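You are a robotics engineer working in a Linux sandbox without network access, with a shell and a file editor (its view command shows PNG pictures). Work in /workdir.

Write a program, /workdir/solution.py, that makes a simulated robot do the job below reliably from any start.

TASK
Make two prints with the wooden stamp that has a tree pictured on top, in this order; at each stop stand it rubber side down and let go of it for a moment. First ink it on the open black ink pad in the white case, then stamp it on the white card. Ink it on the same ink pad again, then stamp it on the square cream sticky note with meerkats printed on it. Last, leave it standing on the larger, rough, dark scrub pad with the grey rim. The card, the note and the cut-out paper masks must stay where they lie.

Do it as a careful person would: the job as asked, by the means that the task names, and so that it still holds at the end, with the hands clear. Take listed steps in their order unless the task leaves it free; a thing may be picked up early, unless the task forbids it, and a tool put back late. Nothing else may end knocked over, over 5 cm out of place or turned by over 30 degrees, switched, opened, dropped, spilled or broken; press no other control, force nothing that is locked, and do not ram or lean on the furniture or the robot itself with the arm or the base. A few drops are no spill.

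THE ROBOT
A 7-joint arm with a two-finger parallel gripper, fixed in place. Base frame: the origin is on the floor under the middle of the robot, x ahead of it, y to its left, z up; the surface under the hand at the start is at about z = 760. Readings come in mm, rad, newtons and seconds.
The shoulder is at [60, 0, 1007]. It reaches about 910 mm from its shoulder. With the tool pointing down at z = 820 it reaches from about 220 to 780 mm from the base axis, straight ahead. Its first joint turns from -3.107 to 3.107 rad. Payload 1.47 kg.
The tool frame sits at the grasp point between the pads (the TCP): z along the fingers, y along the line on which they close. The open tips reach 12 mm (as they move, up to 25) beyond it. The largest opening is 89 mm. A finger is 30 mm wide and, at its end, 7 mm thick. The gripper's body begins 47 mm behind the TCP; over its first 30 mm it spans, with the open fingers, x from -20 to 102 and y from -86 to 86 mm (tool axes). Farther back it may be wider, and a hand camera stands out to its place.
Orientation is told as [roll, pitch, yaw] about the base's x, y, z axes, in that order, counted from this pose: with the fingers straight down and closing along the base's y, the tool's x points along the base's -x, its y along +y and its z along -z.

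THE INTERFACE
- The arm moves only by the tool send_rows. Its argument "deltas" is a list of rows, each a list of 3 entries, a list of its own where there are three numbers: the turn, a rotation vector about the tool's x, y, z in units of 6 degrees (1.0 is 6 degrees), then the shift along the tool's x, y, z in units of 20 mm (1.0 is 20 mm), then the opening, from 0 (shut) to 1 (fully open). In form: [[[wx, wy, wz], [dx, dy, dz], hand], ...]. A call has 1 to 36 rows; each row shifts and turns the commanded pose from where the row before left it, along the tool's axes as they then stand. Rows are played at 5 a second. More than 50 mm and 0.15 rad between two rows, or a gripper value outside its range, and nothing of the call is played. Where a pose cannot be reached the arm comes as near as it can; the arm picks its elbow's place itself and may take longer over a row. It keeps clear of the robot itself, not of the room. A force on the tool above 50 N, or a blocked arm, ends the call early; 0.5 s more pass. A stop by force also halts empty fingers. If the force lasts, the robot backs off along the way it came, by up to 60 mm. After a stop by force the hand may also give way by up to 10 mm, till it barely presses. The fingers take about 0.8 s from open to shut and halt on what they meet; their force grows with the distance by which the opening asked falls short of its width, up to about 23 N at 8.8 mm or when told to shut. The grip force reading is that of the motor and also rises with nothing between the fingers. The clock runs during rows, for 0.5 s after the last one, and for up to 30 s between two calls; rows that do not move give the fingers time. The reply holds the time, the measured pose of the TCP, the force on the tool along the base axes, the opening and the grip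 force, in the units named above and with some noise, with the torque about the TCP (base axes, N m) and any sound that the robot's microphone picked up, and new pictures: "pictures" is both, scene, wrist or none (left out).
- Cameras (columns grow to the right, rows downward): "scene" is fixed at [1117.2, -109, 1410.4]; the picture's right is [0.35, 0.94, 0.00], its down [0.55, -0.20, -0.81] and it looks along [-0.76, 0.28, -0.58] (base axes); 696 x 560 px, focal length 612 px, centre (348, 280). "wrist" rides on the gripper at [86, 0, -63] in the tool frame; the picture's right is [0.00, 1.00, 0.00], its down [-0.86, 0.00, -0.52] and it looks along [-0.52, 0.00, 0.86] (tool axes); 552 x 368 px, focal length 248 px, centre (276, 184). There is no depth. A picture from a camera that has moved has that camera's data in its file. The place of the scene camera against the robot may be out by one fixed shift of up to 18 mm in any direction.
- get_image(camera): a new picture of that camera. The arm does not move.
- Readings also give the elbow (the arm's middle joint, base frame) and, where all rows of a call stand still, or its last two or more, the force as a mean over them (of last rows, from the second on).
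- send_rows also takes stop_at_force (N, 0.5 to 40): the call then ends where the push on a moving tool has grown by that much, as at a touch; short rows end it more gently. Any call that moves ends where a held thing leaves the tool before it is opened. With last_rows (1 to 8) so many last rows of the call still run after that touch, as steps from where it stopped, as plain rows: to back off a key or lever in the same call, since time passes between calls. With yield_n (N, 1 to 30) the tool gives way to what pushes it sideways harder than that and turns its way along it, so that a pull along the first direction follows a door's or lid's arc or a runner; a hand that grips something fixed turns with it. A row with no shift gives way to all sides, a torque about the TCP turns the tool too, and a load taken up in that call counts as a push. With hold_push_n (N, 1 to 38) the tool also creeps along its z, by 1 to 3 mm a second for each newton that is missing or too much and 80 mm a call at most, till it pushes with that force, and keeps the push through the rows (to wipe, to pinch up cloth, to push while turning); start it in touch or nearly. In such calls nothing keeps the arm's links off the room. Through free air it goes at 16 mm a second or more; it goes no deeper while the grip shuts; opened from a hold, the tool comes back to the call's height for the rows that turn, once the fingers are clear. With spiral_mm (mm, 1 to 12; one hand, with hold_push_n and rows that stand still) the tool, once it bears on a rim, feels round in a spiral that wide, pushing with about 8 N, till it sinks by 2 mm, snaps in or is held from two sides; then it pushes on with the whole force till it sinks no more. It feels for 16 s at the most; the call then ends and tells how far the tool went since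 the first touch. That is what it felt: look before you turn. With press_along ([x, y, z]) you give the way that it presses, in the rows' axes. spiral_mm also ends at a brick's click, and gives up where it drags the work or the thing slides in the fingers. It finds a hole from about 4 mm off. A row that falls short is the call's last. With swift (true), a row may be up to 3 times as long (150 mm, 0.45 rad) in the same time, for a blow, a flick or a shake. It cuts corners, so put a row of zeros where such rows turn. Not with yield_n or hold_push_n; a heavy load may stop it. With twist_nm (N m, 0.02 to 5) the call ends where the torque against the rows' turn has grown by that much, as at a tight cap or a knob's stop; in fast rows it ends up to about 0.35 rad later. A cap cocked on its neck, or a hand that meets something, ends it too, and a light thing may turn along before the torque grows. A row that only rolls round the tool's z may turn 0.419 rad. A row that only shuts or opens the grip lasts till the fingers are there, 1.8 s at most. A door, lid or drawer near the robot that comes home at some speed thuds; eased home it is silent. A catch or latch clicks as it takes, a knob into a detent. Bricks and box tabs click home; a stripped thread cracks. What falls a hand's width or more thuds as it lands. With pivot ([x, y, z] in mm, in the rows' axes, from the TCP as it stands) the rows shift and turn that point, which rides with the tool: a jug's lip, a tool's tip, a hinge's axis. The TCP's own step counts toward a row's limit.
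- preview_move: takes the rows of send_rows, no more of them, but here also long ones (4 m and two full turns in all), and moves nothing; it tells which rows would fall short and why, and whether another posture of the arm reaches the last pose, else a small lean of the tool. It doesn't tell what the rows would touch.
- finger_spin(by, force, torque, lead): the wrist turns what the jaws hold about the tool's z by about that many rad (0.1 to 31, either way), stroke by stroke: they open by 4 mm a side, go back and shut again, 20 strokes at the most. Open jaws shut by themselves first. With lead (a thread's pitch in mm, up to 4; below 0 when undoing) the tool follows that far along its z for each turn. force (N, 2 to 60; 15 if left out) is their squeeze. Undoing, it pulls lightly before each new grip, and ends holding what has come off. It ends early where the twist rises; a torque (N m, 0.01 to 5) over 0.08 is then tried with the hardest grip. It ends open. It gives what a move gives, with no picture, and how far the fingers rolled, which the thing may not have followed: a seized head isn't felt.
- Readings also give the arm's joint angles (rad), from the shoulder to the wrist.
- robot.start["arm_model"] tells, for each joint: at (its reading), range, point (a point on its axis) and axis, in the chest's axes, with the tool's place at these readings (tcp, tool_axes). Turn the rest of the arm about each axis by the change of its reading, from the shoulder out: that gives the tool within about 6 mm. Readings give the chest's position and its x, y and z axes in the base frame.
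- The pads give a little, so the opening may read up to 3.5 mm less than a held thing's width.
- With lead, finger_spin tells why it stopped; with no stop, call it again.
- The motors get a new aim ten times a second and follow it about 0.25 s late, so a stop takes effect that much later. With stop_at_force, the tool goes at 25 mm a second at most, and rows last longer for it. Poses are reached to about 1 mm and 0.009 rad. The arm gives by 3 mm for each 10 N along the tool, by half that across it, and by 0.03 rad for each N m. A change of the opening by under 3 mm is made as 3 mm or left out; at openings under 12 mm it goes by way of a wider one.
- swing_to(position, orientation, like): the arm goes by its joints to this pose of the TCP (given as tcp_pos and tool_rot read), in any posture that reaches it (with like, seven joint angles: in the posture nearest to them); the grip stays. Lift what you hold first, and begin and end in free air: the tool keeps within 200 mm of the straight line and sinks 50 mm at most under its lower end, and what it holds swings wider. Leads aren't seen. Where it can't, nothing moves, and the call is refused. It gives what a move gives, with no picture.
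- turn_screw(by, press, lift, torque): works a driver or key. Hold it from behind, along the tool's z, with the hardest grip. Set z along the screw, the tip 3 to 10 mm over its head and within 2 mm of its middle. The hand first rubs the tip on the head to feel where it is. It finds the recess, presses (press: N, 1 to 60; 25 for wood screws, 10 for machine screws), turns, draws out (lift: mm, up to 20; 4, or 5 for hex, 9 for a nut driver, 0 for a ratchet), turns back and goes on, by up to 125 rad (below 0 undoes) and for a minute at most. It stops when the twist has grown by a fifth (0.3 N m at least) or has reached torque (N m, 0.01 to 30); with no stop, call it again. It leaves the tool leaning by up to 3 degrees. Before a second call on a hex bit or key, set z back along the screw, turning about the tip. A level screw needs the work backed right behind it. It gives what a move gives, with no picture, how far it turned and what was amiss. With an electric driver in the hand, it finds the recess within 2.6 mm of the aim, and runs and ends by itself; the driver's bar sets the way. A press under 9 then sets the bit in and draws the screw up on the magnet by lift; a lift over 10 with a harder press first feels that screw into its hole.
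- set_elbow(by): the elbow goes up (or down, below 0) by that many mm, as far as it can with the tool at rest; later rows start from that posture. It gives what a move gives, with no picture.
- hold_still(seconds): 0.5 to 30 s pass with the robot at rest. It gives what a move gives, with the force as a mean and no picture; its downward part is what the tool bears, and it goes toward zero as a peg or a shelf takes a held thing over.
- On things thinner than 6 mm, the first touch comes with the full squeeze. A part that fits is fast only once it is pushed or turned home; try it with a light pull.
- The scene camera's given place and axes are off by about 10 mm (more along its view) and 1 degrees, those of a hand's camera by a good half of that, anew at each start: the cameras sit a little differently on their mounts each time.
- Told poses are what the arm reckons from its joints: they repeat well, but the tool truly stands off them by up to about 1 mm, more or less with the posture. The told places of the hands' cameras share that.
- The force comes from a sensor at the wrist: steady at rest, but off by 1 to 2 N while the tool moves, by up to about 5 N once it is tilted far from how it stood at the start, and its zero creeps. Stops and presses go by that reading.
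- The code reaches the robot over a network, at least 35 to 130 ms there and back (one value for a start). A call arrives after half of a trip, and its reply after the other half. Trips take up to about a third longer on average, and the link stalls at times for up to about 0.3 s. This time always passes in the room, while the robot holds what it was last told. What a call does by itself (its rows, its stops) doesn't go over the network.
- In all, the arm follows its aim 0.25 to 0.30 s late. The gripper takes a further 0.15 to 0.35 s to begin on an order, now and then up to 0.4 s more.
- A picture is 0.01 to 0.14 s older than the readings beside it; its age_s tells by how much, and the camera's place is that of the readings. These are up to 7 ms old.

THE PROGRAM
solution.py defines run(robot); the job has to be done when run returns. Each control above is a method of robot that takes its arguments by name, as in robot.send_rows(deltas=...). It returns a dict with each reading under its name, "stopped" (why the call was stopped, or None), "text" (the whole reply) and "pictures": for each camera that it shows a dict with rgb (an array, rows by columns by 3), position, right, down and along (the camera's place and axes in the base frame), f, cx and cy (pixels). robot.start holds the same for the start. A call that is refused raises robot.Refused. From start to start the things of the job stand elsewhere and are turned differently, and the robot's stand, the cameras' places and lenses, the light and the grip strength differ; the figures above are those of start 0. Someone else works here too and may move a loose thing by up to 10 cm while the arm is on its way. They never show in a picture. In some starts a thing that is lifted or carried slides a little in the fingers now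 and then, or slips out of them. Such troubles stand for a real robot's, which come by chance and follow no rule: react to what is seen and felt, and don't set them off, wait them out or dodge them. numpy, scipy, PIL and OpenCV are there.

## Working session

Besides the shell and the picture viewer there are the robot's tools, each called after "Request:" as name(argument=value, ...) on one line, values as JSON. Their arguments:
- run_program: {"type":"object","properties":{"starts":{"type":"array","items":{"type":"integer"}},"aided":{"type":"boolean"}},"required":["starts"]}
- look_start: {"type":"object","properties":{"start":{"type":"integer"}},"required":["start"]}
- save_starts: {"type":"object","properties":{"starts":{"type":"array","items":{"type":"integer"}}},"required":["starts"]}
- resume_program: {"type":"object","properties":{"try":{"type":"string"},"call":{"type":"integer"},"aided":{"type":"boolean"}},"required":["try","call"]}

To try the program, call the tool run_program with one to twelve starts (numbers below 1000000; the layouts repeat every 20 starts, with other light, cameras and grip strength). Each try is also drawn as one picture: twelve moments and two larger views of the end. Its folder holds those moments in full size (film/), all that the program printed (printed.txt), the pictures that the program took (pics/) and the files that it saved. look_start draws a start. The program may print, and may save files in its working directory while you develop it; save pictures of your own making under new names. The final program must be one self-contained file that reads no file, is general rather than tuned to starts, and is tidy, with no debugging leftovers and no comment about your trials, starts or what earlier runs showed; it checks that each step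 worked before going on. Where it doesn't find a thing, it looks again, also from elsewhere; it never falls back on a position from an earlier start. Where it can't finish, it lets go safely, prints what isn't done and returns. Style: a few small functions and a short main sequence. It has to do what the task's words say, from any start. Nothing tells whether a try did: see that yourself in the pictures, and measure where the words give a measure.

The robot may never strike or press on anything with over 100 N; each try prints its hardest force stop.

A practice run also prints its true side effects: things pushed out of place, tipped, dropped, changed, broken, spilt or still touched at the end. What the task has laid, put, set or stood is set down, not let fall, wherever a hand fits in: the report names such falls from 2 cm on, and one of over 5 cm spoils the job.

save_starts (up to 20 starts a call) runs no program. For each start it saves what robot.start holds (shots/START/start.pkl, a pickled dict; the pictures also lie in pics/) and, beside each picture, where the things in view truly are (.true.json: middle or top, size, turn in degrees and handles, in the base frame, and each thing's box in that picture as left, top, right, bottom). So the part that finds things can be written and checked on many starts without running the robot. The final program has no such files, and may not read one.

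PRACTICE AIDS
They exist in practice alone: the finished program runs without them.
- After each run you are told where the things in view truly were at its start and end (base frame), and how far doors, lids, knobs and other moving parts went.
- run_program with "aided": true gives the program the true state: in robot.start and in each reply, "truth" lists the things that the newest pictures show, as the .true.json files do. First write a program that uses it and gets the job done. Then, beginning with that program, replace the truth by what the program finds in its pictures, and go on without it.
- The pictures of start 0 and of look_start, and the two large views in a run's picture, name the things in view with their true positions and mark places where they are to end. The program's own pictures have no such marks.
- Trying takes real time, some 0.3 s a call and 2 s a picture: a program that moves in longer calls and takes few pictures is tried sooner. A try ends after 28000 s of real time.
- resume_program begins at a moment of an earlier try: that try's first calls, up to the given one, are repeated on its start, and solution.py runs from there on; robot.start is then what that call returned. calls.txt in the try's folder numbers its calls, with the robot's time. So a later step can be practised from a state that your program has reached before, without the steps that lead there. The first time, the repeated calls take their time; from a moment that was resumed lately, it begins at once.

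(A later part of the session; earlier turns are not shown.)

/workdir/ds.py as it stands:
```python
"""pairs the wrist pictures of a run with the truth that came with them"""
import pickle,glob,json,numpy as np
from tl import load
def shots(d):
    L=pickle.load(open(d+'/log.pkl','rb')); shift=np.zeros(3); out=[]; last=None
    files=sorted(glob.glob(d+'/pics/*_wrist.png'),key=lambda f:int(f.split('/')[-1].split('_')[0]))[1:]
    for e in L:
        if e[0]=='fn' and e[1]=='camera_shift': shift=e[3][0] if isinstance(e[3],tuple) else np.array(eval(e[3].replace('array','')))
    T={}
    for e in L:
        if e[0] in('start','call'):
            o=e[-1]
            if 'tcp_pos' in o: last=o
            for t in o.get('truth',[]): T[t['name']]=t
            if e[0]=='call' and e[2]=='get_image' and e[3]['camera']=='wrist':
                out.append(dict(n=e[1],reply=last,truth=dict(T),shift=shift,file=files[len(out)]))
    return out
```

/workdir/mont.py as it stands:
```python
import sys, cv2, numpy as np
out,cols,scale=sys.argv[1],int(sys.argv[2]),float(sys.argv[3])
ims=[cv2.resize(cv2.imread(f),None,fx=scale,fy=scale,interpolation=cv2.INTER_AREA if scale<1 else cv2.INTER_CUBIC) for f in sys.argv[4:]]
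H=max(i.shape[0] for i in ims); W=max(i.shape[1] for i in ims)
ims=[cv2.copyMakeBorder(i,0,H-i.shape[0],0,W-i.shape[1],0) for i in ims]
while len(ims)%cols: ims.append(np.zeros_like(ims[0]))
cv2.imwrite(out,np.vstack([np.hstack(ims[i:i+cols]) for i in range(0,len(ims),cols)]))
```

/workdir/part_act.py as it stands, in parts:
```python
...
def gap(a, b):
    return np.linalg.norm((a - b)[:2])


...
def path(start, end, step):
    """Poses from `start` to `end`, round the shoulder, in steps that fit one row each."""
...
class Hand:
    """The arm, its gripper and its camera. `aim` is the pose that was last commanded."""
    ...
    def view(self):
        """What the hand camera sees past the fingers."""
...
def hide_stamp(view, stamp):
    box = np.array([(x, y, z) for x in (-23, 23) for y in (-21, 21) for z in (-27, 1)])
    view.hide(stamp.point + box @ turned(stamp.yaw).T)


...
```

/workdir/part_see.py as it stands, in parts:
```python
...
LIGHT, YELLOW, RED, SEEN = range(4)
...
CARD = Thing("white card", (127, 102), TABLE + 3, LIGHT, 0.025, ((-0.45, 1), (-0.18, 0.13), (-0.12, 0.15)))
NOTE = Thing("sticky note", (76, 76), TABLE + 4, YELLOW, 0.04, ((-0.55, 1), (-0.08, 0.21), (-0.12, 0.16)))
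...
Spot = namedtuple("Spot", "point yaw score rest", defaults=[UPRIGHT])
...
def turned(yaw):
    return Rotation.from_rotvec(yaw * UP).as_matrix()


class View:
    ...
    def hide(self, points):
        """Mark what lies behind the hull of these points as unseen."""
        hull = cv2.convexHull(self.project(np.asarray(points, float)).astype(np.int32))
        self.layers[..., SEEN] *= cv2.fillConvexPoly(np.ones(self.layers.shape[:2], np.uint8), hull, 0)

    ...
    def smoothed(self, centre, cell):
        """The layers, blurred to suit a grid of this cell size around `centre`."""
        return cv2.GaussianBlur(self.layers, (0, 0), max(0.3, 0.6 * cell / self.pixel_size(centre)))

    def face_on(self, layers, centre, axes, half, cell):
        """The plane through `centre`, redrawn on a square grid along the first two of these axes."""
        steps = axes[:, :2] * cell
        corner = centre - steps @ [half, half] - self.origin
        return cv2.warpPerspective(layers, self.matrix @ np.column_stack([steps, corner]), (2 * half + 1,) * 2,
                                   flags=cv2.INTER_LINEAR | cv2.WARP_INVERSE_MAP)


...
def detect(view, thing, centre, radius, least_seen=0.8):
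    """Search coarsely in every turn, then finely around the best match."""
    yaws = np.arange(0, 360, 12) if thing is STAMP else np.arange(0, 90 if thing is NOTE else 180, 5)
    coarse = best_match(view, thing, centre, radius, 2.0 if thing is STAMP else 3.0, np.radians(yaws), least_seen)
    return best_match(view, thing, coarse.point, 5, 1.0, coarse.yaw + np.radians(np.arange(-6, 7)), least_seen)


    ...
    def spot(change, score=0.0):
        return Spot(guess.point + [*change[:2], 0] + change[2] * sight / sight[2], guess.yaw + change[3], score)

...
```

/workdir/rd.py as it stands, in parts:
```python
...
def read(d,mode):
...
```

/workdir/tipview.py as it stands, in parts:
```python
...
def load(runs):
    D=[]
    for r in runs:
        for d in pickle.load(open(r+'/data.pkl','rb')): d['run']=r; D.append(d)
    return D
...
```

Request:
run_program(starts=[3001,3002,3007,3010,3015,3016], aided=true)

```text
start 3001: the program ran to its end; ended at 301 s after 234 calls; force stops 0; side effects: none; picture: runs/043_start3001/film.png
truly, at the start (base frame, mm): wooden tree stamp middle [671.0, 148.0, 772.0], turned 118.0 degrees; black ink pad middle [743.0, 288.0, 777.0], turned -84.0 degrees; white stamped card middle [609.0, 505.0, 763.0], its own corners [[558.0, 569.0, 763.0], [558.0, 442.0, 763.0], [660.0, 442.0, 763.0], [660.0, 569.0, 763.0]], 100% lying open; stamped sticky note middle [588.0, 357.0, 765.0], its own corners [[550.0, 395.0, 763.0], [551.0, 319.0, 763.0], [626.0, 319.0, 768.0], [625.0, 395.0, 768.0]], 100% lying open; stamp scrub pad middle [367.0, 499.0, 767.0], turned -136.0 degrees
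truly, at the end (base frame, mm): wooden tree stamp middle [371.0, 501.0, 787.0], turned 134.0 degrees; black ink pad middle [743.0, 289.0, 777.0], turned -84.0 degrees; white stamped card middle [609.0, 509.0, 763.0], its own corners [[560.0, 574.0, 763.0], [556.0, 447.0, 763.0], [658.0, 444.0, 763.0], [662.0, 571.0, 763.0]], 100% lying open; stamped sticky note middle [588.0, 357.0, 763.0], its own corners [[550.0, 395.0, 763.0], [551.0, 319.0, 763.0], [626.0, 320.0, 763.0], [626.0, 396.0, 763.0]], 100% lying open; stamp scrub pad middle [367.0, 499.0, 767.0], turned -136.0 degrees; flat meerkat mask middle [572.0, 473.0, 764.0], its own corners [[559.0, 508.0, 764.0], [557.0, 440.0, 763.0], [597.0, 460.0, 764.0], [600.0, 471.0, 764.0]], 100% lying open; curled spare mask middle [560.0, 255.0, 764.0], its own corners [[545.0, 289.0, 763.0], [547.0, 221.0, 763.0], [585.0, 243.0, 767.0], [587.0, 254.0, 767.0]], 100% lying open; grid paper pad middle [667.0, 429.0, 761.0], turned -90.0 degrees; curled spare mask middle [631.0, 281.0, 764.0], its own corners [[624.0, 318.0, 764.0], [609.0, 253.0, 764.0], [653.0, 264.0, 766.0], [658.0, 274.0, 766.0]], 100% lying open; meerkat stamp middle [742.0, 544.0, 783.0], turned -87.0 degrees; large acrylic block middle [749.0, 539.0, 771.0], turned -86.0 degrees
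truly, parts that move: lid of the red ink pad turns from 0 (shut) to 170 (open) degrees: -0 at the start, -0 to -0 on the way, -0 at the end; lid of the blue ink pad turns from 0 (shut) to 170 (open) degrees: -0 at the start, -0 to -0 on the way, -0 at the end
DROP at 8 [605.3, 506.5, 810.5] 40.5  True [('wooden tree ', [609.0, 506.0, 778.0], 0), ('white stampe', [609.0, 508.0, 763.0], None), ('stamped stic', [588.0, 357.0, 765.0], None)]
DROP at 6 [585.0, 356.6, 813.4] 40.8  True [('wooden tree ', [590.0, 357.0, 778.0], 2), ('white stampe', [609.0, 509.0, 763.0], None), ('stamped stic', [588.0, 357.0, 763.0], None)]
Both prints are made, and the stamp stands on the scrub pad.

start 3002: the program ran to its end; ended at 290 s after 219 calls; force stops 0; side effects: none; picture: runs/043_start3002/film.png
truly, at the start (base frame, mm): wooden tree stamp middle [361.0, 148.0, 772.0], turned -77.0 degrees; black ink pad middle [743.0, 238.0, 777.0], turned -84.0 degrees; white stamped card middle [609.0, 455.0, 763.0], its own corners [[558.0, 519.0, 763.0], [558.0, 392.0, 763.0], [660.0, 392.0, 763.0], [660.0, 519.0, 763.0]], 100% lying open; stamped sticky note middle [588.0, 307.0, 765.0], its own corners [[550.0, 345.0, 763.0], [551.0, 269.0, 763.0], [626.0, 269.0, 768.0], [625.0, 345.0, 768.0]], 100% lying open; stamp scrub pad middle [428.0, 483.0, 767.0], turned 17.0 degrees; curled spare mask middle [560.0, 205.0, 764.0], its own corners [[545.0, 239.0, 763.0], [546.0, 171.0, 763.0], [584.0, 193.0, 767.0], [587.0, 204.0, 767.0]], 100% lying open; flat meerkat mask middle [574.0, 419.0, 764.0], its own corners [[560.0, 453.0, 764.0], [560.0, 385.0, 763.0], [599.0, 407.0, 764.0], [601.0, 418.0, 764.0]], 100% lying open; curled spare mask middle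 [631.0, 231.0, 764.0], its own corners [[624.0, 268.0, 764.0], [608.0, 203.0, 764.0], [653.0, 214.0, 766.0], [658.0, 224.0, 766.0]], 100% lying open; grid paper pad middle [667.0, 379.0, 761.0], turned -90.0 degrees
truly, at the end (base frame, mm): wooden tree stamp middle [432.0, 484.0, 787.0], turned -73.0 degrees; black ink pad middle [743.0, 239.0, 777.0], turned -84.0 degrees; white stamped card middle [609.0, 461.0, 763.0], its own corners [[557.0, 524.0, 763.0], [559.0, 397.0, 763.0], [660.0, 398.0, 763.0], [659.0, 525.0, 763.0]], 100% lying open; stamped sticky note middle [588.0, 307.0, 763.0], its own corners [[550.0, 345.0, 763.0], [551.0, 269.0, 763.0], [626.0, 269.0, 763.0], [626.0, 345.0, 763.0]], 100% lying open; stamp scrub pad middle [428.0, 483.0, 767.0], turned 17.0 degrees; flat meerkat mask middle [574.0, 424.0, 764.0], its own corners [[559.0, 458.0, 764.0], [560.0, 390.0, 763.0], [599.0, 412.0, 764.0], [601.0, 423.0, 764.0]], 100% lying open; grid paper pad middle [667.0, 379.0, 761.0], turned -90.0 degrees; curled spare mask middle [560.0, 205.0, 764.0], its own corners [[545.0, 239.0, 763.0], [547.0, 171.0, 763.0], [584.0, 193.0, 767.0], [587.0, 204.0, 767.0]], 100% lying open; curled spare mask middle [631.0, 231.0, 764.0], its own corners [[624.0, 268.0, 764.0], [609.0, 203.0, 764.0], [653.0, 214.0, 766.0], [658.0, 224.0, 766.0]], 100% lying open; meerkat stamp middle [742.0, 494.0, 783.0], turned -87.0 degrees; large acrylic block middle [749.0, 489.0, 771.0], turned -86.0 degrees; ink pad lid middle [743.0, 238.0, 767.0], turned -84.0 degrees
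truly, parts that move: lid of the red ink pad turns from 0 (shut) to 170 (open) degrees: -0 at the start, -0 to -0 on the way, -0 at the end
DROP at 7 [603.5, 458.0, 808.4] 40.3  True [('wooden tree ', [608.0, 458.0, 778.0], 1), ('white stampe', [609.0, 462.0, 763.0], None), ('stamped stic', [588.0, 307.0, 765.0], None)]
DROP at 8 [585.5, 308.3, 811.1] 40.3  True [('wooden tree ', [590.0, 308.0, 778.0], 2), ('white stampe', [609.0, 461.0, 763.0], None), ('stamped stic', [588.0, 307.0, 763.0], None)]
Both prints are made, and the stamp stands on the scrub pad.

start 3007: the program ran to its end; ended at 283 s after 221 calls; force stops 0; side effects: none; picture: runs/043_start3007/film.png
truly, at the start (base frame, mm): wooden tree stamp middle [408.0, 126.0, 772.0], turned 59.0 degrees; black ink pad middle [693.0, 238.0, 777.0], turned -84.0 degrees; white stamped card middle [559.0, 455.0, 763.0], its own corners [[508.0, 519.0, 763.0], [508.0, 392.0, 763.0], [610.0, 392.0, 763.0], [610.0, 519.0, 763.0]], 100% lying open; stamped sticky note middle [538.0, 307.0, 765.0], its own corners [[500.0, 345.0, 763.0], [501.0, 269.0, 763.0], [576.0, 269.0, 768.0], [575.0, 345.0, 768.0]], 100% lying open; stamp scrub pad middle [321.0, 367.0, 767.0], turned -61.0 degrees; cream card middle [515.0, -60.0, 760.0], its own corners [[475.0, -10.0, 760.0], [481.0, -114.0, 760.0], [555.0, -111.0, 760.0], [549.0, -6.0, 760.0]], 100% lying open; lid of the red ink pad middle [647.0, -50.0, 777.0], turned to -0.0 degrees (shut 0.0, open 170.0); red ink pad middle [650.0, -50.0, 767.0], turned -90.0 degrees; blue card middle [510.0, -200.0, 760.0], its own corners [[477.0, -145.0, 760.0], [469.0, -250.0, 760.0], [543.0, -255.0, 760.0], [551.0, -150.0, 760.0]], 100% lying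 open; curled spare mask middle [510.0, 205.0, 764.0], its own corners [[495.0, 239.0, 763.0], [496.0, 171.0, 763.0], [534.0, 193.0, 767.0], [537.0, 204.0, 767.0]], 100% lying open; lid of the blue ink pad middle [647.0, -200.0, 777.0], turned to -0.0 degrees (shut 0.0, open 170.0); blue ink pad middle [650.0, -200.0, 767.0], turned -90.0 degrees; curled spare mask middle [581.0, 231.0, 764.0], its own corners [[574.0, 268.0, 764.0], [558.0, 203.0, 764.0], [603.0, 214.0, 766.0], [608.0, 224.0, 766.0]], 100% lying open; ink pad lid middle [693.0, 238.0, 767.0], turned -84.0 degrees; pink card middle [515.0, -345.0, 760.0], its own corners [[476.0, -294.0, 760.0], [480.0, -399.0, 760.0], [554.0, -396.0, 760.0], [550.0, -291.0, 760.0]], 100% lying open; wooden sun stamp middle [825.0, -20.0, 772.0], turned -86.0 degrees
truly, at the end (base frame, mm): wooden tree stamp middle [324.0, 368.0, 787.0], turned 30.0 degrees; black ink pad middle [693.0, 238.0, 777.0], turned -84.0 degrees; white stamped card middle [561.0, 455.0, 763.0], its own corners [[509.0, 518.0, 763.0], [511.0, 391.0, 763.0], [612.0, 392.0, 763.0], [610.0, 519.0, 763.0]], 100% lying open; stamped sticky note middle [538.0, 307.0, 763.0], its own corners [[500.0, 345.0, 763.0], [501.0, 269.0, 763.0], [576.0, 269.0, 763.0], [576.0, 345.0, 763.0]], 100% lying open; stamp scrub pad middle [321.0, 367.0, 767.0], turned -61.0 degrees; flat meerkat mask middle [526.0, 418.0, 764.0], its own corners [[511.0, 452.0, 764.0], [512.0, 384.0, 763.0], [551.0, 406.0, 764.0], [553.0, 417.0, 764.0]], 100% lying open; curled spare mask middle [510.0, 205.0, 764.0], its own corners [[495.0, 239.0, 763.0], [497.0, 171.0, 763.0], [535.0, 193.0, 767.0], [537.0, 204.0, 767.0]], 100% lying open; curled spare mask middle [581.0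, 231.0, 764.0], its own corners [[574.0, 268.0, 764.0], [559.0, 203.0, 764.0], [603.0, 214.0, 766.0], [608.0, 224.0, 766.0]], 100% lying open; grid paper pad middle [617.0, 379.0, 761.0], turned -90.0 degrees; ink pad lid middle [694.0, 238.0, 767.0], turned -84.0 degrees; meerkat stamp middle [692.0, 494.0, 783.0], turned -87.0 degrees; large acrylic block middle [699.0, 489.0, 771.0], turned -86.0 degrees
truly, parts that move: lid of the red ink pad turns from 0 (shut) to 170 (open) degrees: -0 at the start, -0 to -0 on the way, -0 at the end; lid of the blue ink pad turns from 0 (shut) to 170 (open) degrees: -0 at the start, -0 to -0 on the way, -0 at the end
DROP at 3 [555.5, 457.9, 813.7] 36.1  True [('wooden tree ', [560.0, 458.0, 778.0], 1), ('white stampe', [560.0, 456.0, 763.0], None), ('stamped stic', [538.0, 307.0, 765.0], None)]
DROP at 4 [533.0, 308.6, 813.5] 35.6  True [('wooden tree ', [540.0, 308.0, 778.0], 2), ('white stampe', [561.0, 455.0, 763.0], None), ('stamped stic', [538.0, 307.0, 763.0], None)]
Both prints are made, and the stamp stands on the scrub pad.

start 3010: the program ran to its end; ended at 507 s after 352 calls; force stops 0; side effects: none; picture: runs/043_start3010/film.png
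truly, at the start (base frame, mm): wooden tree stamp middle [377.0, -74.0, 772.0], turned -130.0 degrees; black ink pad middle [693.0, 288.0, 777.0], turned -84.0 degrees; white stamped card middle [559.0, 506.0, 763.0], its own corners [[508.0, 569.0, 763.0], [508.0, 442.0, 763.0], [610.0, 442.0, 763.0], [610.0, 569.0, 763.0]], 100% lying open; stamped sticky note middle [538.0, 357.0, 765.0], its own corners [[500.0, 395.0, 763.0], [500.0, 319.0, 763.0], [576.0, 320.0, 768.0], [575.0, 396.0, 768.0]], 100% lying open; stamp scrub pad middle [375.0, 260.0, 767.0], turned -166.0 degrees; curled spare mask middle [510.0, 255.0, 764.0], its own corners [[495.0, 289.0, 763.0], [496.0, 221.0, 763.0], [534.0, 243.0, 767.0], [537.0, 254.0, 767.0]], 100% lying open; curled spare mask middle [581.0, 281.0, 764.0], its own corners [[574.0, 318.0, 764.0], [558.0, 253.0, 764.0], [603.0, 264.0, 766.0], [608.0, 274.0, 766.0]], 100% lying open; flat meerkat mask middle [524.0, 469.0, 764.0], its own corners [[509.0, 503.0, 764.0], [509.0, 435.0, 763.0], [548.0, 457.0, 764.0], [551.0, 468.0, 764.0]], 100% lying open; grid paper pad middle [617.0, 429.0, 761.0], turned -90.0 degrees; cream card middle [515.0, -10.0, 760.0], its own corners [[475.0, 40.0, 760.0], [481.0, -64.0, 760.0], [555.0, -60.0, 760.0], [549.0, 44.0, 760.0]], 100% lying open; ink pad lid middle [693.0, 288.0, 767.0], turned -84.0 degrees
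truly, at the end (base frame, mm): wooden tree stamp middle [375.0, 259.0, 787.0], turned -76.0 degrees; black ink pad middle [694.0, 288.0, 777.0], turned -84.0 degrees; white stamped card middle [570.0, 502.0, 763.0], its own corners [[509.0, 555.0, 763.0], [531.0, 430.0, 763.0], [631.0, 448.0, 763.0], [609.0, 573.0, 763.0]], 100% lying open; stamped sticky note middle [538.0, 357.0, 763.0], its own corners [[500.0, 395.0, 763.0], [501.0, 319.0, 763.0], [576.0, 320.0, 763.0], [576.0, 396.0, 763.0]], 100% lying open; stamp scrub pad middle [375.0, 260.0, 767.0], turned -166.0 degrees; curled spare mask middle [510.0, 255.0, 764.0], its own corners [[495.0, 289.0, 763.0], [497.0, 221.0, 763.0], [534.0, 243.0, 767.0], [537.0, 255.0, 767.0]], 100% lying open; curled spare mask middle [581.0, 281.0, 764.0], its own corners [[574.0, 319.0, 764.0], [559.0, 253.0, 764.0], [603.0, 264.0, 766.0], [608.0, 274.0, 766.0]], 100% lying open; flat meerkat mask middle [541.0, 459.0, 764.0], its own corners [[521.0, 491.0, 764.0], [533.0, 424.0, 763.0], [568.0, 452.0, 764.0], [568.0, 463.0, 764.0]], 100% lying open; cream card middle [515.0, -10.0, 760.0], its own corners [[475.0, 40.0, 760.0], [481.0, -64.0, 760.0], [555.0, -60.0, 760.0], [549.0, 44.0, 760.0]], 100% lying open; grid paper pad middle [617.0, 430.0, 761.0], turned -90.0 degrees; ink pad lid middle [694.0, 289.0, 767.0], turned -84.0 degrees; lid of the red ink pad middle [647.0, 0.0, 777.0], turned to -0.0 degrees (shut 0.0, open 170.0); red ink pad middle [650.0, 0.0, 767.0], turned -90.0 degrees
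truly, parts that move: lid of the red ink pad turns from 0 (shut) to 170 (open) degrees: -0 at the start, -0 to -0 on the way, -0 at the end; lid of the blue ink pad turns from 0 (shut) to 170 (open) degrees: -0 at the start, -0 to -0 on the way, -0 at the end; lid of the green ink pad turns from 0 (shut) to 170 (open) degrees: -0 at the start, -0 to -0 on the way, -0 at the end
DROP at 4 [558.2, 501.4, 815.6] 39.6  True [('wooden tree ', [558.0, 504.0, 778.0], 1), ('white stampe', [568.0, 502.0, 763.0], None), ('stamped stic', [538.0, 357.0, 765.0], None)]
On the way to the white card: the white card is not to be seen.
DROP at 11 [563.9, 502.8, 808.6] 40.5  True [('wooden tree ', [567.0, 504.0, 777.0], 0), ('white stampe', [570.0, 503.0, 763.0], None), ('stamped stic', [538.0, 357.0, 765.0], None)]
On the way to the scrub pad: the arm stopped in row 11: the held thing left the tool; the commanded pose is now the measured one.
Both prints are made, and the stamp stands on the scrub pad.

start 3015: the program ran to its end; ended at 297 s after 215 calls; force stops 0; side effects: none; picture: runs/043_start3015/film.png
truly, at the start (base frame, mm): wooden tree stamp middle [465.0, -3.0, 772.0], turned -129.0 degrees; black ink pad middle [604.0, 517.0, 777.0], turned -39.0 degrees; white stamped card middle [356.0, 576.0, 763.0], its own corners [[275.0, 585.0, 763.0], [365.0, 495.0, 763.0], [437.0, 567.0, 763.0], [347.0, 657.0, 763.0]], 100% lying open; stamped sticky note middle [446.0, 456.0, 765.0], its own corners [[392.0, 456.0, 763.0], [446.0, 403.0, 763.0], [499.0, 456.0, 768.0], [445.0, 510.0, 768.0]], 100% lying open; stamp scrub pad middle [160.0, 426.0, 767.0], turned 166.0 degrees; cream card middle [689.0, 181.0, 760.0], its own corners [[626.0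, 188.0, 760.0], [704.0, 118.0, 760.0], [753.0, 173.0, 760.0], [675.0, 243.0, 760.0]], 100% lying open
truly, at the end (base frame, mm): wooden tree stamp middle [160.0, 431.0, 787.0], turned -14.0 degrees; black ink pad middle [604.0, 517.0, 777.0], turned -39.0 degrees; white stamped card middle [348.0, 577.0, 763.0], its own corners [[267.0, 580.0, 763.0], [363.0, 498.0, 763.0], [429.0, 575.0, 763.0], [332.0, 657.0, 763.0]], 100% lying open; stamped sticky note middle [446.0, 457.0, 763.0], its own corners [[392.0, 456.0, 763.0], [446.0, 403.0, 763.0], [500.0, 457.0, 763.0], [446.0, 510.0, 763.0]], 100% lying open; stamp scrub pad middle [160.0, 426.0, 767.0], turned 166.0 degrees; flat meerkat mask middle [353.0, 527.0, 764.0], its own corners [[318.0, 538.0, 764.0], [369.0, 494.0, 763.0], [378.0, 538.0, 764.0], [371.0, 547.0, 764.0]], 100% lying open; grid paper pad middle [450.0, 563.0, 761.0], turned -45.0 degrees; curled spare mask middle [498.0, 364.0, 764.0], its own corners [[464.0, 378.0, 763.0], [513.0, 331.0, 763.0], [524.0, 373.0, 767.0], [518.0, 383.0, 767.0]], 100% lying open; curled spare mask middle [530.0, 433.0, 764.0], its own corners [[499.0, 454.0, 764.0], [534.0, 397.0, 764.0], [558.0, 436.0, 766.0], [554.0, 447.0, 766.0]], 100% lying open; meerkat stamp middle [422.0, 697.0, 783.0], turned -42.0 degrees; large acrylic block middle [430.0, 699.0, 771.0], turned -41.0 degrees
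truly, parts that move: lid of the red ink pad turns from 0 (shut) to 170 (open) degrees: -0 at the start, -0 to -0 on the way, -0 at the end
DROP at 0 [349.4, 576.8, 818.1] 25.6  True [('wooden tree ', [343.0, 579.0, 776.0], 0), ('white stampe', [348.0, 577.0, 763.0], None), ('stamped stic', [446.0, 456.0, 765.0], None)]
On the way to the white card: the stamp slipped out of the fingers.
DROP at 6 [439.7, 455.2, 812.5] 40.4  True [('wooden tree ', [444.0, 459.0, 778.0], 1), ('white stampe', [348.0, 577.0, 763.0], None), ('stamped stic', [446.0, 457.0, 763.0], None)]
Both prints are made, and the stamp stands on the scrub pad.

start 3016: the program ran to its end; ended at 294 s after 221 calls; force stops 0; side effects: none; picture: runs/043_start3016/film.png
truly, at the start (base frame, mm): wooden tree stamp middle [496.0, 99.0, 772.0], turned -84.0 degrees; black ink pad middle [693.0, 238.0, 777.0], turned -84.0 degrees; white stamped card middle [559.0, 455.0, 763.0], its own corners [[508.0, 519.0, 763.0], [508.0, 392.0, 763.0], [610.0, 392.0, 763.0], [610.0, 519.0, 763.0]], 100% lying open; stamped sticky note middle [538.0, 307.0, 765.0], its own corners [[500.0, 345.0, 763.0], [501.0, 269.0, 763.0], [576.0, 269.0, 768.0], [575.0, 345.0, 768.0]], 100% lying open; stamp scrub pad middle [272.0, 376.0, 767.0], turned -81.0 degrees
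truly, at the end (base frame, mm): wooden tree stamp middle [275.0, 378.0, 787.0], turned -82.0 degrees; black ink pad middle [694.0, 239.0, 777.0], turned -84.0 degrees; white stamped card middle [563.0, 463.0, 763.0], its own corners [[516.0, 530.0, 763.0], [508.0, 403.0, 763.0], [609.0, 397.0, 763.0], [617.0, 523.0, 763.0]], 100% lying open; stamped sticky note middle [538.0, 307.0, 763.0], its own corners [[500.0, 345.0, 763.0], [501.0, 269.0, 763.0], [576.0, 269.0, 763.0], [576.0, 345.0, 763.0]], 100% lying open; stamp scrub pad middle [272.0, 376.0, 767.0], turned -81.0 degrees; flat meerkat mask middle [525.0, 429.0, 764.0], its own corners [[513.0, 464.0, 764.0], [508.0, 397.0, 763.0], [549.0, 416.0, 764.0], [552.0, 426.0, 764.0]], 100% lying open; curled spare mask middle [510.0, 205.0, 764.0], its own corners [[495.0, 239.0, 763.0], [497.0, 171.0, 763.0], [535.0, 193.0, 767.0], [537.0, 204.0, 767.0]], 100% lying open; curled spare mask middle [581.0, 231.0, 764.0], its own corners [[574.0, 268.0, 764.0], [559.0, 203.0, 764.0], [603.0, 214.0, 766.0], [608.0, 224.0, 766.0]], 100% lying open; grid paper pad middle [617.0, 379.0, 761.0], turned -90.0 degrees
truly, parts that move: lid of the red ink pad turns from 0 (shut) to 170 (open) degrees: -0 at the start, -0 to -0 on the way, -0 at the end; lid of the blue ink pad turns from 0 (shut) to 170 (open) degrees: -0 at the start, -0 to -0 on the way, -0 at the end
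DROP at 2 [556.2, 456.6, 816.5] 25.1  True [('wooden tree ', [567.0, 462.0, 776.0], 0), ('white stampe', [563.0, 463.0, 763.0], None), ('stamped stic', [538.0, 307.0, 765.0], None)]
On the way to the white card: the stamp slipped out of the fingers.
DROP at 6 [536.2, 306.8, 811.7] 35.7  True [('wooden tree ', [542.0, 307.0, 778.0], 1), ('white stampe', [563.0, 463.0, 763.0], None), ('stamped stic', [538.0, 307.0, 763.0], None)]
Both prints are made, and the stamp stands on the scrub pad.
```

```bash
cd /workdir && python - <<'E'
import pickle
import numpy as np
np.set_printoptions(precision=0,suppress=True)
L=pickle.load(open('runs/043_start3010/log.pkl','rb')); n=0;k=0
for e in L:
    if e[0]=='call':
        n=e[1]; k+= e[2]=='get_image'
    if e[0]=='fn' and e[1]=='detect' and e[2][0]=='white card': print(n,k,e[2][1],e[2][2:],e[3][0],round(e[3][1],2),round(e[3][2],2))
E
ls runs/043_start3010/pics/*.png | grep -v 000_ | awk '{print NR, $0}' | sed -n 20,45p
```

```text
0 0 [ 60.   0. 763.] [850] [544. 538. 763.] 1.57 0.72
49 12 [544. 538. 763.] [130, 0.8] [559. 507. 763.] 1.54 0.76
74 19 [559. 507. 763.] [130, 0.8] [598. 507. 763.] 1.75 0.52
76 20 [559. 507. 763.] [130, 0.8] [600. 508. 763.] 1.69 0.52
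78 21 [559. 507. 763.] [130, 0.8] [598. 508. 763.] 1.75 0.5
80 22 [559. 507. 763.] [130, 0.8] [597. 507. 763.] 1.76 0.53
81 23 [ 60.   0. 763.] [850] [-339.  308.  763.] 0.37 0.51
84 24 [587. 430. 763.] [350] [565. 581. 763.] 1.55 0.47
86 25 [409. 284. 763.] [350] [526. 281. 763.] 1.57 0.41
88 26 [186. 668. 763.] [350] [529. 595. 763.] 1.54 0.32
90 27 [144. 442. 763.] [350] [489. 393. 763.] 1.48 0.05
92 28 [740. -11. 763.] [350] [ 536. -152.  763.] 3.05 0.45
94 29 [510.  -7. 763.] [350] [558. 265. 763.] 0.03 0.59
96 30 [558. 265. 763.] [130, 0.8] [525. 281. 763.] 1.55 0.45
98 31 [558. 265. 763.] [130, 0.8] [526. 282. 763.] 1.57 0.41
100 32 [558. 265. 763.] [130, 0.8] [558. 263. 763.] -0.02 0.49
102 33 [558. 265. 763.] [130, 0.8] [525. 282. 763.] 1.54 0.41
106 34 [-274.  592.  763.] [350] [-364.  586.  763.] 1.57 0.04
109 35 [-161.  392.  763.] [350] [184. 465. 763.] -0.05 0.1
113 36 [ 588. -426.  763.] [350] [ 535. -157.  763.] 3.05 0.47
116 37 [ 399. -295.  763.] [350] [ 533. -156.  763.] 3.04 0.47
166 48 [559. 507. 763.] [130, 0.8] [569. 503. 763.] 1.73 0.73
191 55 [569. 503. 763.] [130, 0.8] [570. 503. 763.] 1.69 0.75
20 runs/043_start3010/pics/094_wrist.png
21 runs/043_start3010/pics/096_wrist.png
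22 runs/043_start3010/pics/098_wrist.png
23 runs/043_start3010/pics/099_scene.png
24 runs/043_start3010/pics/102_wrist.png
25 runs/043_start3010/pics/105_wrist.png
26 runs/043_start3010/pics/107_wrist.png
27 runs/043_start3010/pics/110_wrist.png
28 runs/043_start3010/pics/113_wrist.png
29 runs/043_start3010/pics/115_wrist.png
30 runs/043_start3010/pics/117_wrist.png
31 runs/043_start3010/pics/120_wrist.png
32 runs/043_start3010/pics/122_wrist.png
33 runs/043_start3010/pics/124_wrist.png
34 runs/043_start3010/pics/129_wrist.png
35 runs/043_start3010/pics/132_wrist.png
36 runs/043_start3010/pics/137_wrist.png
37 runs/043_start3010/pics/141_wrist.png
38 runs/043_start3010/pics/147_wrist.png
39 runs/043_start3010/pics/149_wrist.png
40 runs/043_start3010/pics/154_wrist.png
41 runs/043_start3010/pics/162_wrist.png
42 runs/043_start3010/pics/164_wrist.png
43 runs/043_start3010/pics/167_wrist.png
44 runs/043_start3010/pics/173_wrist.png
45 runs/043_start3010/pics/175_wrist.png
```

```bash
cd /workdir && d=runs/043_start3010/pics; ls $d/*.png | grep -v 000_ | sed -n 17,19p; python mont.py v/s.png 2 1.2 $(ls $d/*.png | grep -v 000_ | sed -n '19p;21p;22p;48p')
```

```text
runs/043_start3010/pics/082_wrist.png
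runs/043_start3010/pics/089_wrist.png
runs/043_start3010/pics/092_wrist.png
```

View /workdir/v/s.png

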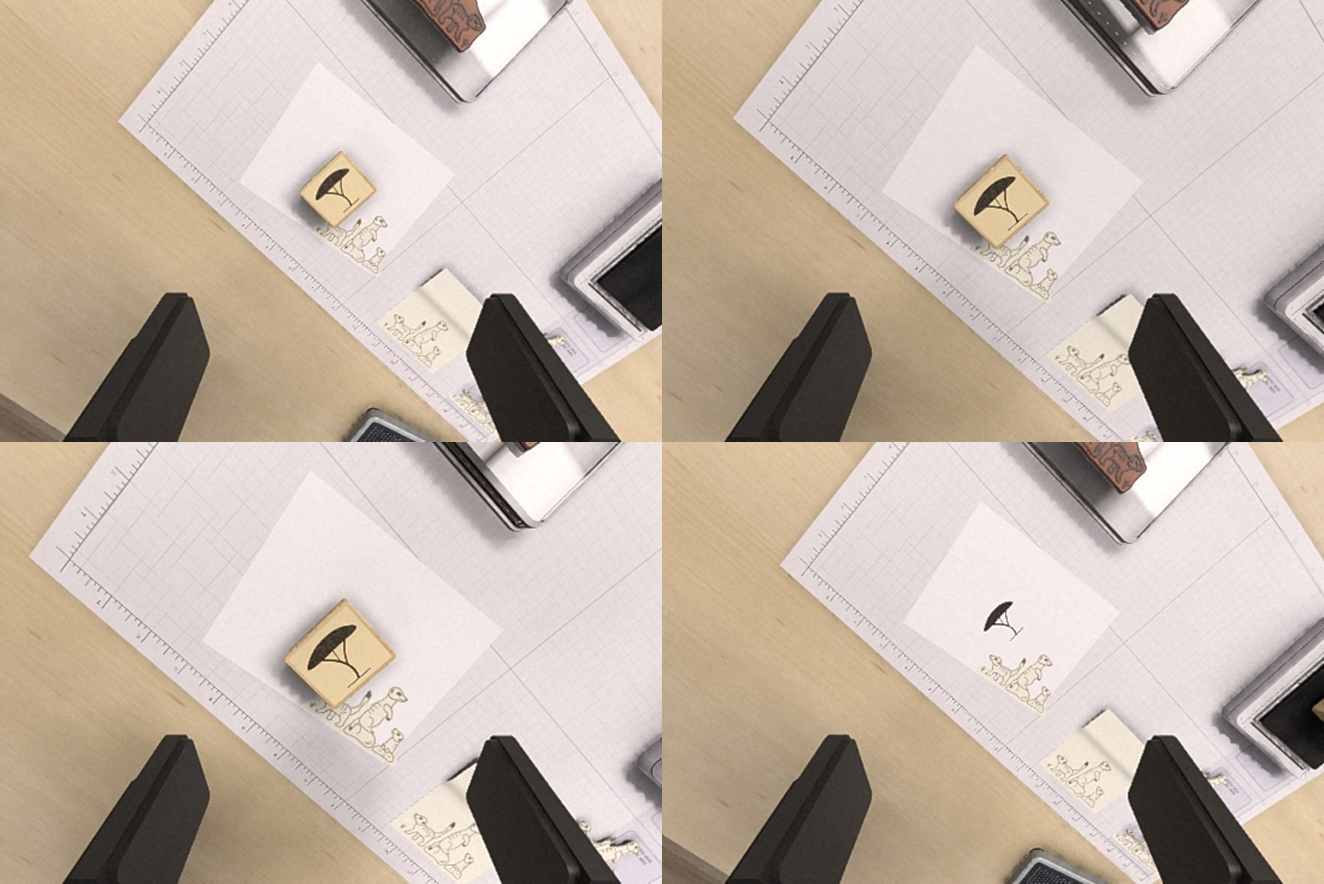

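```bash
cd /workdir && cat > t_under.py <<'E'
import pickle,glob,json,sys,os
import numpy as np, cv2
from multiprocessing import Pool
src=open('part_see.py').read()+open('part_act.py').read()
G={}; exec(src,G); globals().update({k:v for k,v in G.items() if not k.startswith('__')})
def cases():
    out=[]
    for d in sorted(glob.glob('runs/0[234]*')):
        if not os.path.exists(d+'/log.pkl') or int(d[5:8])<21: continue
        L=pickle.load(open(d+'/log.pkl','rb'))
        pics=sorted(p for p in glob.glob(d+'/pics/*.png') if '/000_' not in p)
        if len(pics)!=sum(e[0]=='call' and e[2]=='get_image' for e in L): continue
        k=0; shift=None; stamp=None; rep=None; seen=set()
        for e in L:
            if e[0]=='call':
                if e[2]=='get_image': k+=1
                elif 'tcp_pos' in e[4]: rep=e[4]
            if e[0]!='fn': continue
            if e[1]=='camera_shift': shift=eval(e[3],{'array':np.array}) if isinstance(e[3],str) else e[3]
            if e[1]=='fit_stamp' and e[3][2]>0.88: stamp=e[3]
            if e[1]=='detect' and e[2][0] in('white card','sticky note') and e[2][2]==130 and stamp is not None and shift is not None and rep['gripper_width']>80:
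                near=e[2][1]
                if np.linalg.norm((stamp[0]-near)[:2])<25: out.append((pics[k-1],shift,stamp,rep,e[2][0],near,e[3]))
    return out
class R: pass
def work(c):
    f,shift,stamp,rep,name,near,old=c
    p=json.load(open(f[:-4]+'.json')); p['rgb']=cv2.imread(f)[...,::-1].copy()
    r=R(); r.start=rep; r.get_image=lambda camera:{'pictures':{camera:p}}
    h=Hand(r); h.shift=shift; st=Spot(*stamp); thing=CARD if name=='white card' else NOTE
    res=[]
    for m,ls in VAR:
        v=h.view(); hide_stamp(v,st)
        if m:
            box=np.array([(x,y,-25) for x in(-23-m,23+m) for y in(-21-m,21+m)]); v.hide(st.point+box@turned(st.yaw).T)
        s=detect(v,thing,near,130,ls); res.append((s.score,gap(s.point,near)))
    return f,name,res
VAR=[(0,0.8),(8,0.7),(15,0.6),(25,0.6),(35,0.5)]
if __name__=='__main__':
    cs=cases(); print(len(cs))
    with Pool(os.cpu_count()) as P: rs=P.map(work,cs)
    for name in('white card','sticky note'):
        a=np.array([r[2] for r in rs if r[1]==name]); print(name,len(a))
        for i,v in enumerate(VAR): print('  ',v,'score pct',np.percentile(a[:,i,0],[0,5,25,50]).round(2),'<.64:',(a[:,i,0]<=.64).sum(),'far:',((a[:,i,1]>20)&(a[:,i,0]>.64)).sum())
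    for f,name,res in rs:
        if res[0][0]<0.66 or res[0][1]>20: print(f,name,[(round(s,2),round(g)) for s,g in res])
E
nproc; time python t_under.py
```

```text
2
92multiprocessing.pool.RemoteTraceback: 
"""
Traceback (most recent call last):
  File "/workdir/t_under.py", line 33, in work
    v=h.view(); hide_stamp(v,st)
  File "<string>", line 480, in view
  File "<string>", line 87, in __init__
ValueError: setting an array element with a sequence. The requested array has an inhomogeneous shape after 1 dimensions. The detected shape was (2,) + inhomogeneous part.
"""

The above exception was the direct cause of the following exception:

Traceback (most recent call last):
  File "/workdir/t_under.py", line 41, in <module>
    with Pool(os.cpu_count()) as P: rs=P.map(work,cs)
                                       ~~~~~^^^^^^^^^
ValueError: setting an array element with a sequence. The requested array has an inhomogeneous shape after 1 dimensions. The detected shape was (2,) + inhomogeneous part.

real	0m23.060s
user	0m37.726s
sys	0m1.013s
```

```bash
cd /workdir && cat runs/043_start3010/pics/092_wrist.json; echo; grep -n "def \|json" ds.py | head; python - <<'E'
import pickle
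L=pickle.load(open('/workdir/runs/043_start3010/log.pkl','rb'))
print([e[3] for e in L if e[0]=='fn' and e[1]=='camera_shift'])
E
```

```text
{"position": [584.6, 532.0, 997.8], "right": [0.7125, -0.7016, -0.0033], "down": [-0.6745, -0.6863, 0.272], "along": [-0.1931, -0.1915, -0.9623], "f": 248.0, "cx": 276.0, "cy": 184.0, "age_s": 0.034}
2:import pickle,glob,json,numpy as np
4:def shots(d):
['array([-1.5 , -0.5 , 12.75])']
```

```bash
cd /workdir && sed -i "s/h=Hand(r); h.shift=shift;/h=Hand(r); h.shift=shift[0] if len(shift)==2 else shift;/" t_under.py && time python t_under.py
```

```text
92
white card 50
   (0, 0.8) score pct [0.   0.52 0.74 0.76] <.64: 5 far: 1
   (8, 0.7) score pct [0.   0.51 0.74 0.76] <.64: 5 far: 1
   (15, 0.6) score pct [0.   0.66 0.73 0.75] <.64: 2 far: 2
   (25, 0.6) score pct [0.   0.52 0.72 0.75] <.64: 8 far: 2
   (35, 0.5) score pct [0.   0.5  0.56 0.6 ] <.64: 31 far: 8
sticky note 42
   (0, 0.8) score pct [0.01 0.87 0.89 0.9 ] <.64: 1 far: 0
   (8, 0.7) score pct [0.02 0.83 0.85 0.86] <.64: 1 far: 0
   (15, 0.6) score pct [0.02 0.14 0.18 0.22] <.64: 42 far: 0
   (25, 0.6) score pct [0.02 0.2  0.23 0.24] <.64: 42 far: 0
   (35, 0.5) score pct [0.02 0.2  0.25 0.27] <.64: 42 far: 0
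runs/022_start21/pics/1050_wrist.png white card [(0.0, 0), (0.0, 0), (0.0, 0), (0.0, 0), (0.0, 0)]
runs/025_start1000/pics/1041_wrist.png sticky note [(0.01, 135), (0.02, 135), (0.02, 135), (0.02, 135), (0.02, 135)]
runs/038_start3007/pics/092_wrist.png white card [(0.74, 26), (0.74, 26), (0.74, 26), (0.89, 25), (0.71, 38)]
runs/043_start3010/pics/092_wrist.png white card [(0.52, 38), (0.51, 40), (0.65, 8), (0.63, 37), (0.67, 35)]
runs/043_start3010/pics/094_wrist.png white card [(0.52, 40), (0.53, 40), (0.68, 8), (0.62, 36), (0.66, 34)]
runs/043_start3010/pics/096_wrist.png white card [(0.5, 38), (0.51, 38), (0.7, 10), (0.73, 10), (0.67, 36)]
runs/043_start3010/pics/098_wrist.png white card [(0.53, 37), (0.44, 49), (0.69, 9), (0.72, 9), (0.68, 90)]
real	0m24.638s
user	0m43.365s
sys	0m1.012s
```

```bash
cd /workdir && cat > t_print.py <<'E'
import pickle,glob,json,sys,os
import numpy as np, cv2
from multiprocessing import Pool
src=open('part_see.py').read()+open('part_act.py').read()
G={}; exec(src,G); globals().update({k:v for k,v in G.items() if not k.startswith('__')})
def cases():
    out=[]
    for d in sorted(glob.glob('runs/0[234]*')):
        if not os.path.exists(d+'/log.pkl') or int(d[5:8])<21: continue
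        L=pickle.load(open(d+'/log.pkl','rb'))
        pics=sorted(p for p in glob.glob(d+'/pics/*.png') if '/000_' not in p)
        if len(pics)!=sum(e[0]=='call' and e[2]=='get_image' for e in L): continue
        k=0; shift=None; rep=None; first={}; lastp=None
        for e in L:
            if e[0]=='call':
                if e[2]=='get_image': k+=1
                elif 'tcp_pos' in e[4]: rep=e[4]
            if e[0]!='fn': continue
            if e[1]=='camera_shift':
                shift=eval(e[3],{'array':np.array}) if isinstance(e[3],str) else e[3]; shift=shift[0] if len(shift)==2 else shift
            if shift is None: continue
            if e[1]=='detect' and e[2][0] in('white card','sticky note') and e[2][2]==130 and e[3][2]>0.64:
                lastp=(e[2][0],e[3][0])
                if e[2][0] not in first: first[e[2][0]]=1; out.append((pics[k-1],shift,rep,e[2][0],e[3][0],0))
            if e[1]=='print_shows' and lastp: out.append((pics[k-1],shift,rep,*lastp,1))
    return out
class R: pass
def work(c):
    f,shift,rep,name,near,lab=c
    p=json.load(open(f[:-4]+'.json')); p['rgb']=cv2.imread(f)[...,::-1].copy()
    r=R(); r.start=rep; r.get_image=lambda camera:{'pictures':{camera:p}}
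    h=Hand(r); h.shift=shift; paper=CARD if name=='white card' else NOTE
    view=h.view(); spot=detect(view,paper,near,130)
    res=[]
    for blur in (2,3,4):
        patch=view.face_on(view.smoothed(spot.point,blur),spot.point,turned(spot.yaw),min(paper.size)//2-6,1.0)
        light=patch[...,LIGHT][patch[...,SEEN]>0.98]
        res.append(np.median(light)-light.min())
    return f,name,lab,spot.score,view.glare,res
if __name__=='__main__':
    cs=cases(); print(len(cs))
    with Pool(2) as P: rs=P.map(work,cs)
    for name in('white card','sticky note'):
        for lab in(0,1):
            a=[r for r in rs if r[1]==name and r[2]==lab]
            print(name,lab,len(a),'score',np.percentile([r[3] for r in a],[0,5,25,50]).round(2),'dark',[np.percentile([r[5][i] for r in a if r[3]>.64],[0,10,90,100]).round(2).tolist() for i in range(3)])
    for r in rs:
        if r[3]<0.68 or (r[2]==0 and r[5][1]>0.4) or (r[2]==1 and r[5][1]<0.7): print(r[0],r[1],r[2],round(r[3],2),'glare',round(r[4],2),np.round(r[5],2))
E
time python t_print.py
```

```text
177
numpy/_core/fromnumeric.py:3860: RuntimeWarning: Mean of empty slice.
  return _methods._mean(a, axis=axis, dtype=dtype,
numpy/_core/_methods.py:144: RuntimeWarning: invalid value encountered in divide
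  ret = ret.dtype.type(ret / rcount)
numpy/_core/fromnumeric.py:3860: RuntimeWarning: Mean of empty slice.
  return _methods._mean(a, axis=axis, dtype=dtype,
numpy/_core/_methods.py:144: RuntimeWarning: invalid value encountered in divide
  ret = ret.dtype.type(ret / rcount)
multiprocessing.pool.RemoteTraceback: 
"""
Traceback (most recent call last):
  File "/workdir/t_print.py", line 38, in work
    res.append(np.median(light)-light.min())
                                ~~~~~~~~~^^
ValueError: zero-size array to reduction operation minimum which has no identity
"""

The above exception was the direct cause of the following exception:

Traceback (most recent call last):
  File "/workdir/t_print.py", line 42, in <module>
    with Pool(2) as P: rs=P.map(work,cs)
                          ~~~~~^^^^^^^^^
ValueError: zero-size array to reduction operation minimum which has no identity

real	0m10.831s
user	0m16.749s
sys	0m0.726s
```

```bash
cd /workdir && python - <<'E'
s=open('t_print.py').read()
a=s.index("    for blur in (2,3,4):"); b=s.index("    return f,name,lab")
s=s[:a]+'''    for th in (0.3,0.4,0.5):
        patch=view.face_on(view.smoothed(spot.point,3),spot.point,turned(spot.yaw),min(paper.size)//2-6,1.0)
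        res.append(np.sum((patch[...,LIGHT]<np.median(patch[...,LIGHT])-th)&(patch[...,SEEN]>0.98)))
'''+s[b:]
s=s.replace("r[5][1]>0.4","r[5][1]>0").replace("r[5][1]<0.7","r[5][1]<100")
open('t_print.py','w').write(s)
E
time python t_print.py
```

```text
177
white card 0 46 score [0.72 0.73 0.75 0.77] dark [[0.0, 0.0, 0.0, 3.0], [0.0, 0.0, 0.0, 0.0], [0.0, 0.0, 0.0, 0.0]]
white card 1 45 score [0.   0.07 0.74 0.77] dark [[0.0, 209.8, 298.5, 472.0], [0.0, 177.9, 239.4, 395.0], [0.0, 152.9, 214.0, 345.0]]
sticky note 0 45 score [0.   0.82 0.87 0.88] dark [[0.0, 0.0, 0.8, 4.0], [0.0, 0.0, 0.0, 0.0], [0.0, 0.0, 0.0, 0.0]]
sticky note 1 41 score [0.72 0.84 0.87 0.88] dark [[200.0, 223.0, 302.0, 372.0], [172.0, 191.0, 248.0, 312.0], [144.0, 161.0, 208.0, 271.0]]
runs/021_start21/pics/355_wrist.png white card 1 0.0 glare 0.01 [0 0 0]
runs/021_start21/pics/388_wrist.png sticky note 0 0.16 glare 0.0 [1505 1096  858]
runs/022_start21/pics/1074_wrist.png white card 1 0.0 glare 0.0 [0 0 0]
runs/025_start1000/pics/1018_wrist.png white card 1 0.0 glare 0.0 [0 0 0]
runs/025_start1000/pics/1030_wrist.png sticky note 0 0.0 glare 0.01 [0 0 0]
runs/025_start1005/pics/171_wrist.png white card 1 0.33 glare 0.14 [2 0 0]
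runs/043_start3007/pics/146_wrist.png white card 1 0.4 glare 0.22 [0 0 0]
runs/043_start3016/pics/143_wrist.png white card 1 0.72 glare 0.02 [0 0 0]
real	0m13.038s
user	0m21.263s
sys	0m0.785s
```

```bash
cd /workdir && python mont.py v/s.png 2 1.0 runs/043_start3016/pics/143_wrist.png runs/043_start3007/pics/146_wrist.png; python - <<'E'
import pickle
for s in ('3016','3007'):
    L=pickle.load(open(f'/workdir/runs/043_start{s}/log.pkl','rb'))
    print([(e[2][0][0].round(),e[3]) for e in L if e[0]=='fn' and e[1]=='print_shows'])
E
```

```text
[(array([569., 461., 785.]), 'np.True_'), (array([543., 307., 785.]), 'np.True_')]
[(array([559., 459., 785.]), 'np.True_'), (array([539., 308., 785.]), 'np.True_')]
```

View /workdir/v/s.png

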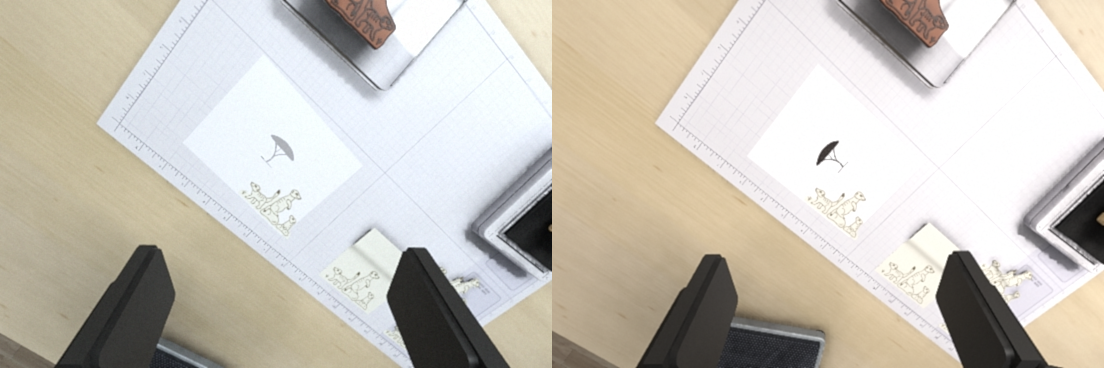

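```bash
cd /workdir && python - <<'E'
s=open('t_print.py').read()
a=s.index("    for th in (0.3,0.4,0.5):"); b=s.index("    return f,name,lab")
s=s[:a]+'''    for k in (3,4,5):
        patch=view.face_on(view.layers,spot.point,turned(spot.yaw),min(paper.size)//2-6,1.0)
        light=np.where(patch[...,SEEN]>0.98,patch[...,LIGHT],0)
        res.append(np.median(light)-cv2.dilate(light,np.ones((k,k))).min())
'''+s[b:]
s=s.replace("r[5][1]>0)","r[5][1]>0.17)").replace("r[5][1]<100","r[5][1]<0.5").replace("r[3]<0.68 or (","r[3]>0.64 and (").replace("(r[2]==0 and r[5][1]>0.17) or (r[2]==1 and r[5][1]<0.5)","((r[2]==0 and r[5][1]>0.17) or (r[2]==1 and r[5][1]<0.5))")
open('t_print.py','w').write(s)
E
time python t_print.py
```

```text
177
white card 0 46 score [0.72 0.73 0.75 0.77] dark [[0.19, 0.21, 0.35, 0.41], [0.1, 0.11, 0.17, 0.2], [0.06, 0.06, 0.12, 0.13]]
white card 1 45 score [0.   0.07 0.74 0.77] dark [[0.31, 1.34, 1.45, 2.07], [0.31, 1.28, 1.38, 2.04], [0.3, 1.0, 1.36, 1.66]]
sticky note 0 45 score [0.   0.82 0.87 0.88] dark [[0.17, 0.21, 0.36, 0.42], [0.1, 0.11, 0.15, 0.18], [0.07, 0.09, 0.1, 0.11]]
sticky note 1 41 score [0.72 0.84 0.87 0.88] dark [[1.37, 1.41, 1.69, 1.79], [1.16, 1.36, 1.46, 1.7], [0.92, 1.02, 1.41, 1.68]]
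runs/025_start1001/pics/062_wrist.png white card 0 0.79 glare 0.0 [0.39 0.19 0.08]
runs/027_start1010/pics/081_wrist.png white card 0 0.78 glare 0.04 [0.29 0.2  0.09]
runs/027_start1013/pics/062_wrist.png white card 0 0.78 glare 0.0 [0.23 0.19 0.09]
runs/027_start1014/pics/077_wrist.png white card 0 0.74 glare 0.0 [0.22 0.17 0.1 ]
runs/043_start3015/pics/169_wrist.png sticky note 0 0.9 glare 0.0 [0.26 0.18 0.11]
runs/043_start3016/pics/143_wrist.png white card 1 0.72 glare 0.02 [0.31 0.31 0.3 ]
real	0m12.332s
user	0m20.533s
sys	0m0.782s
```

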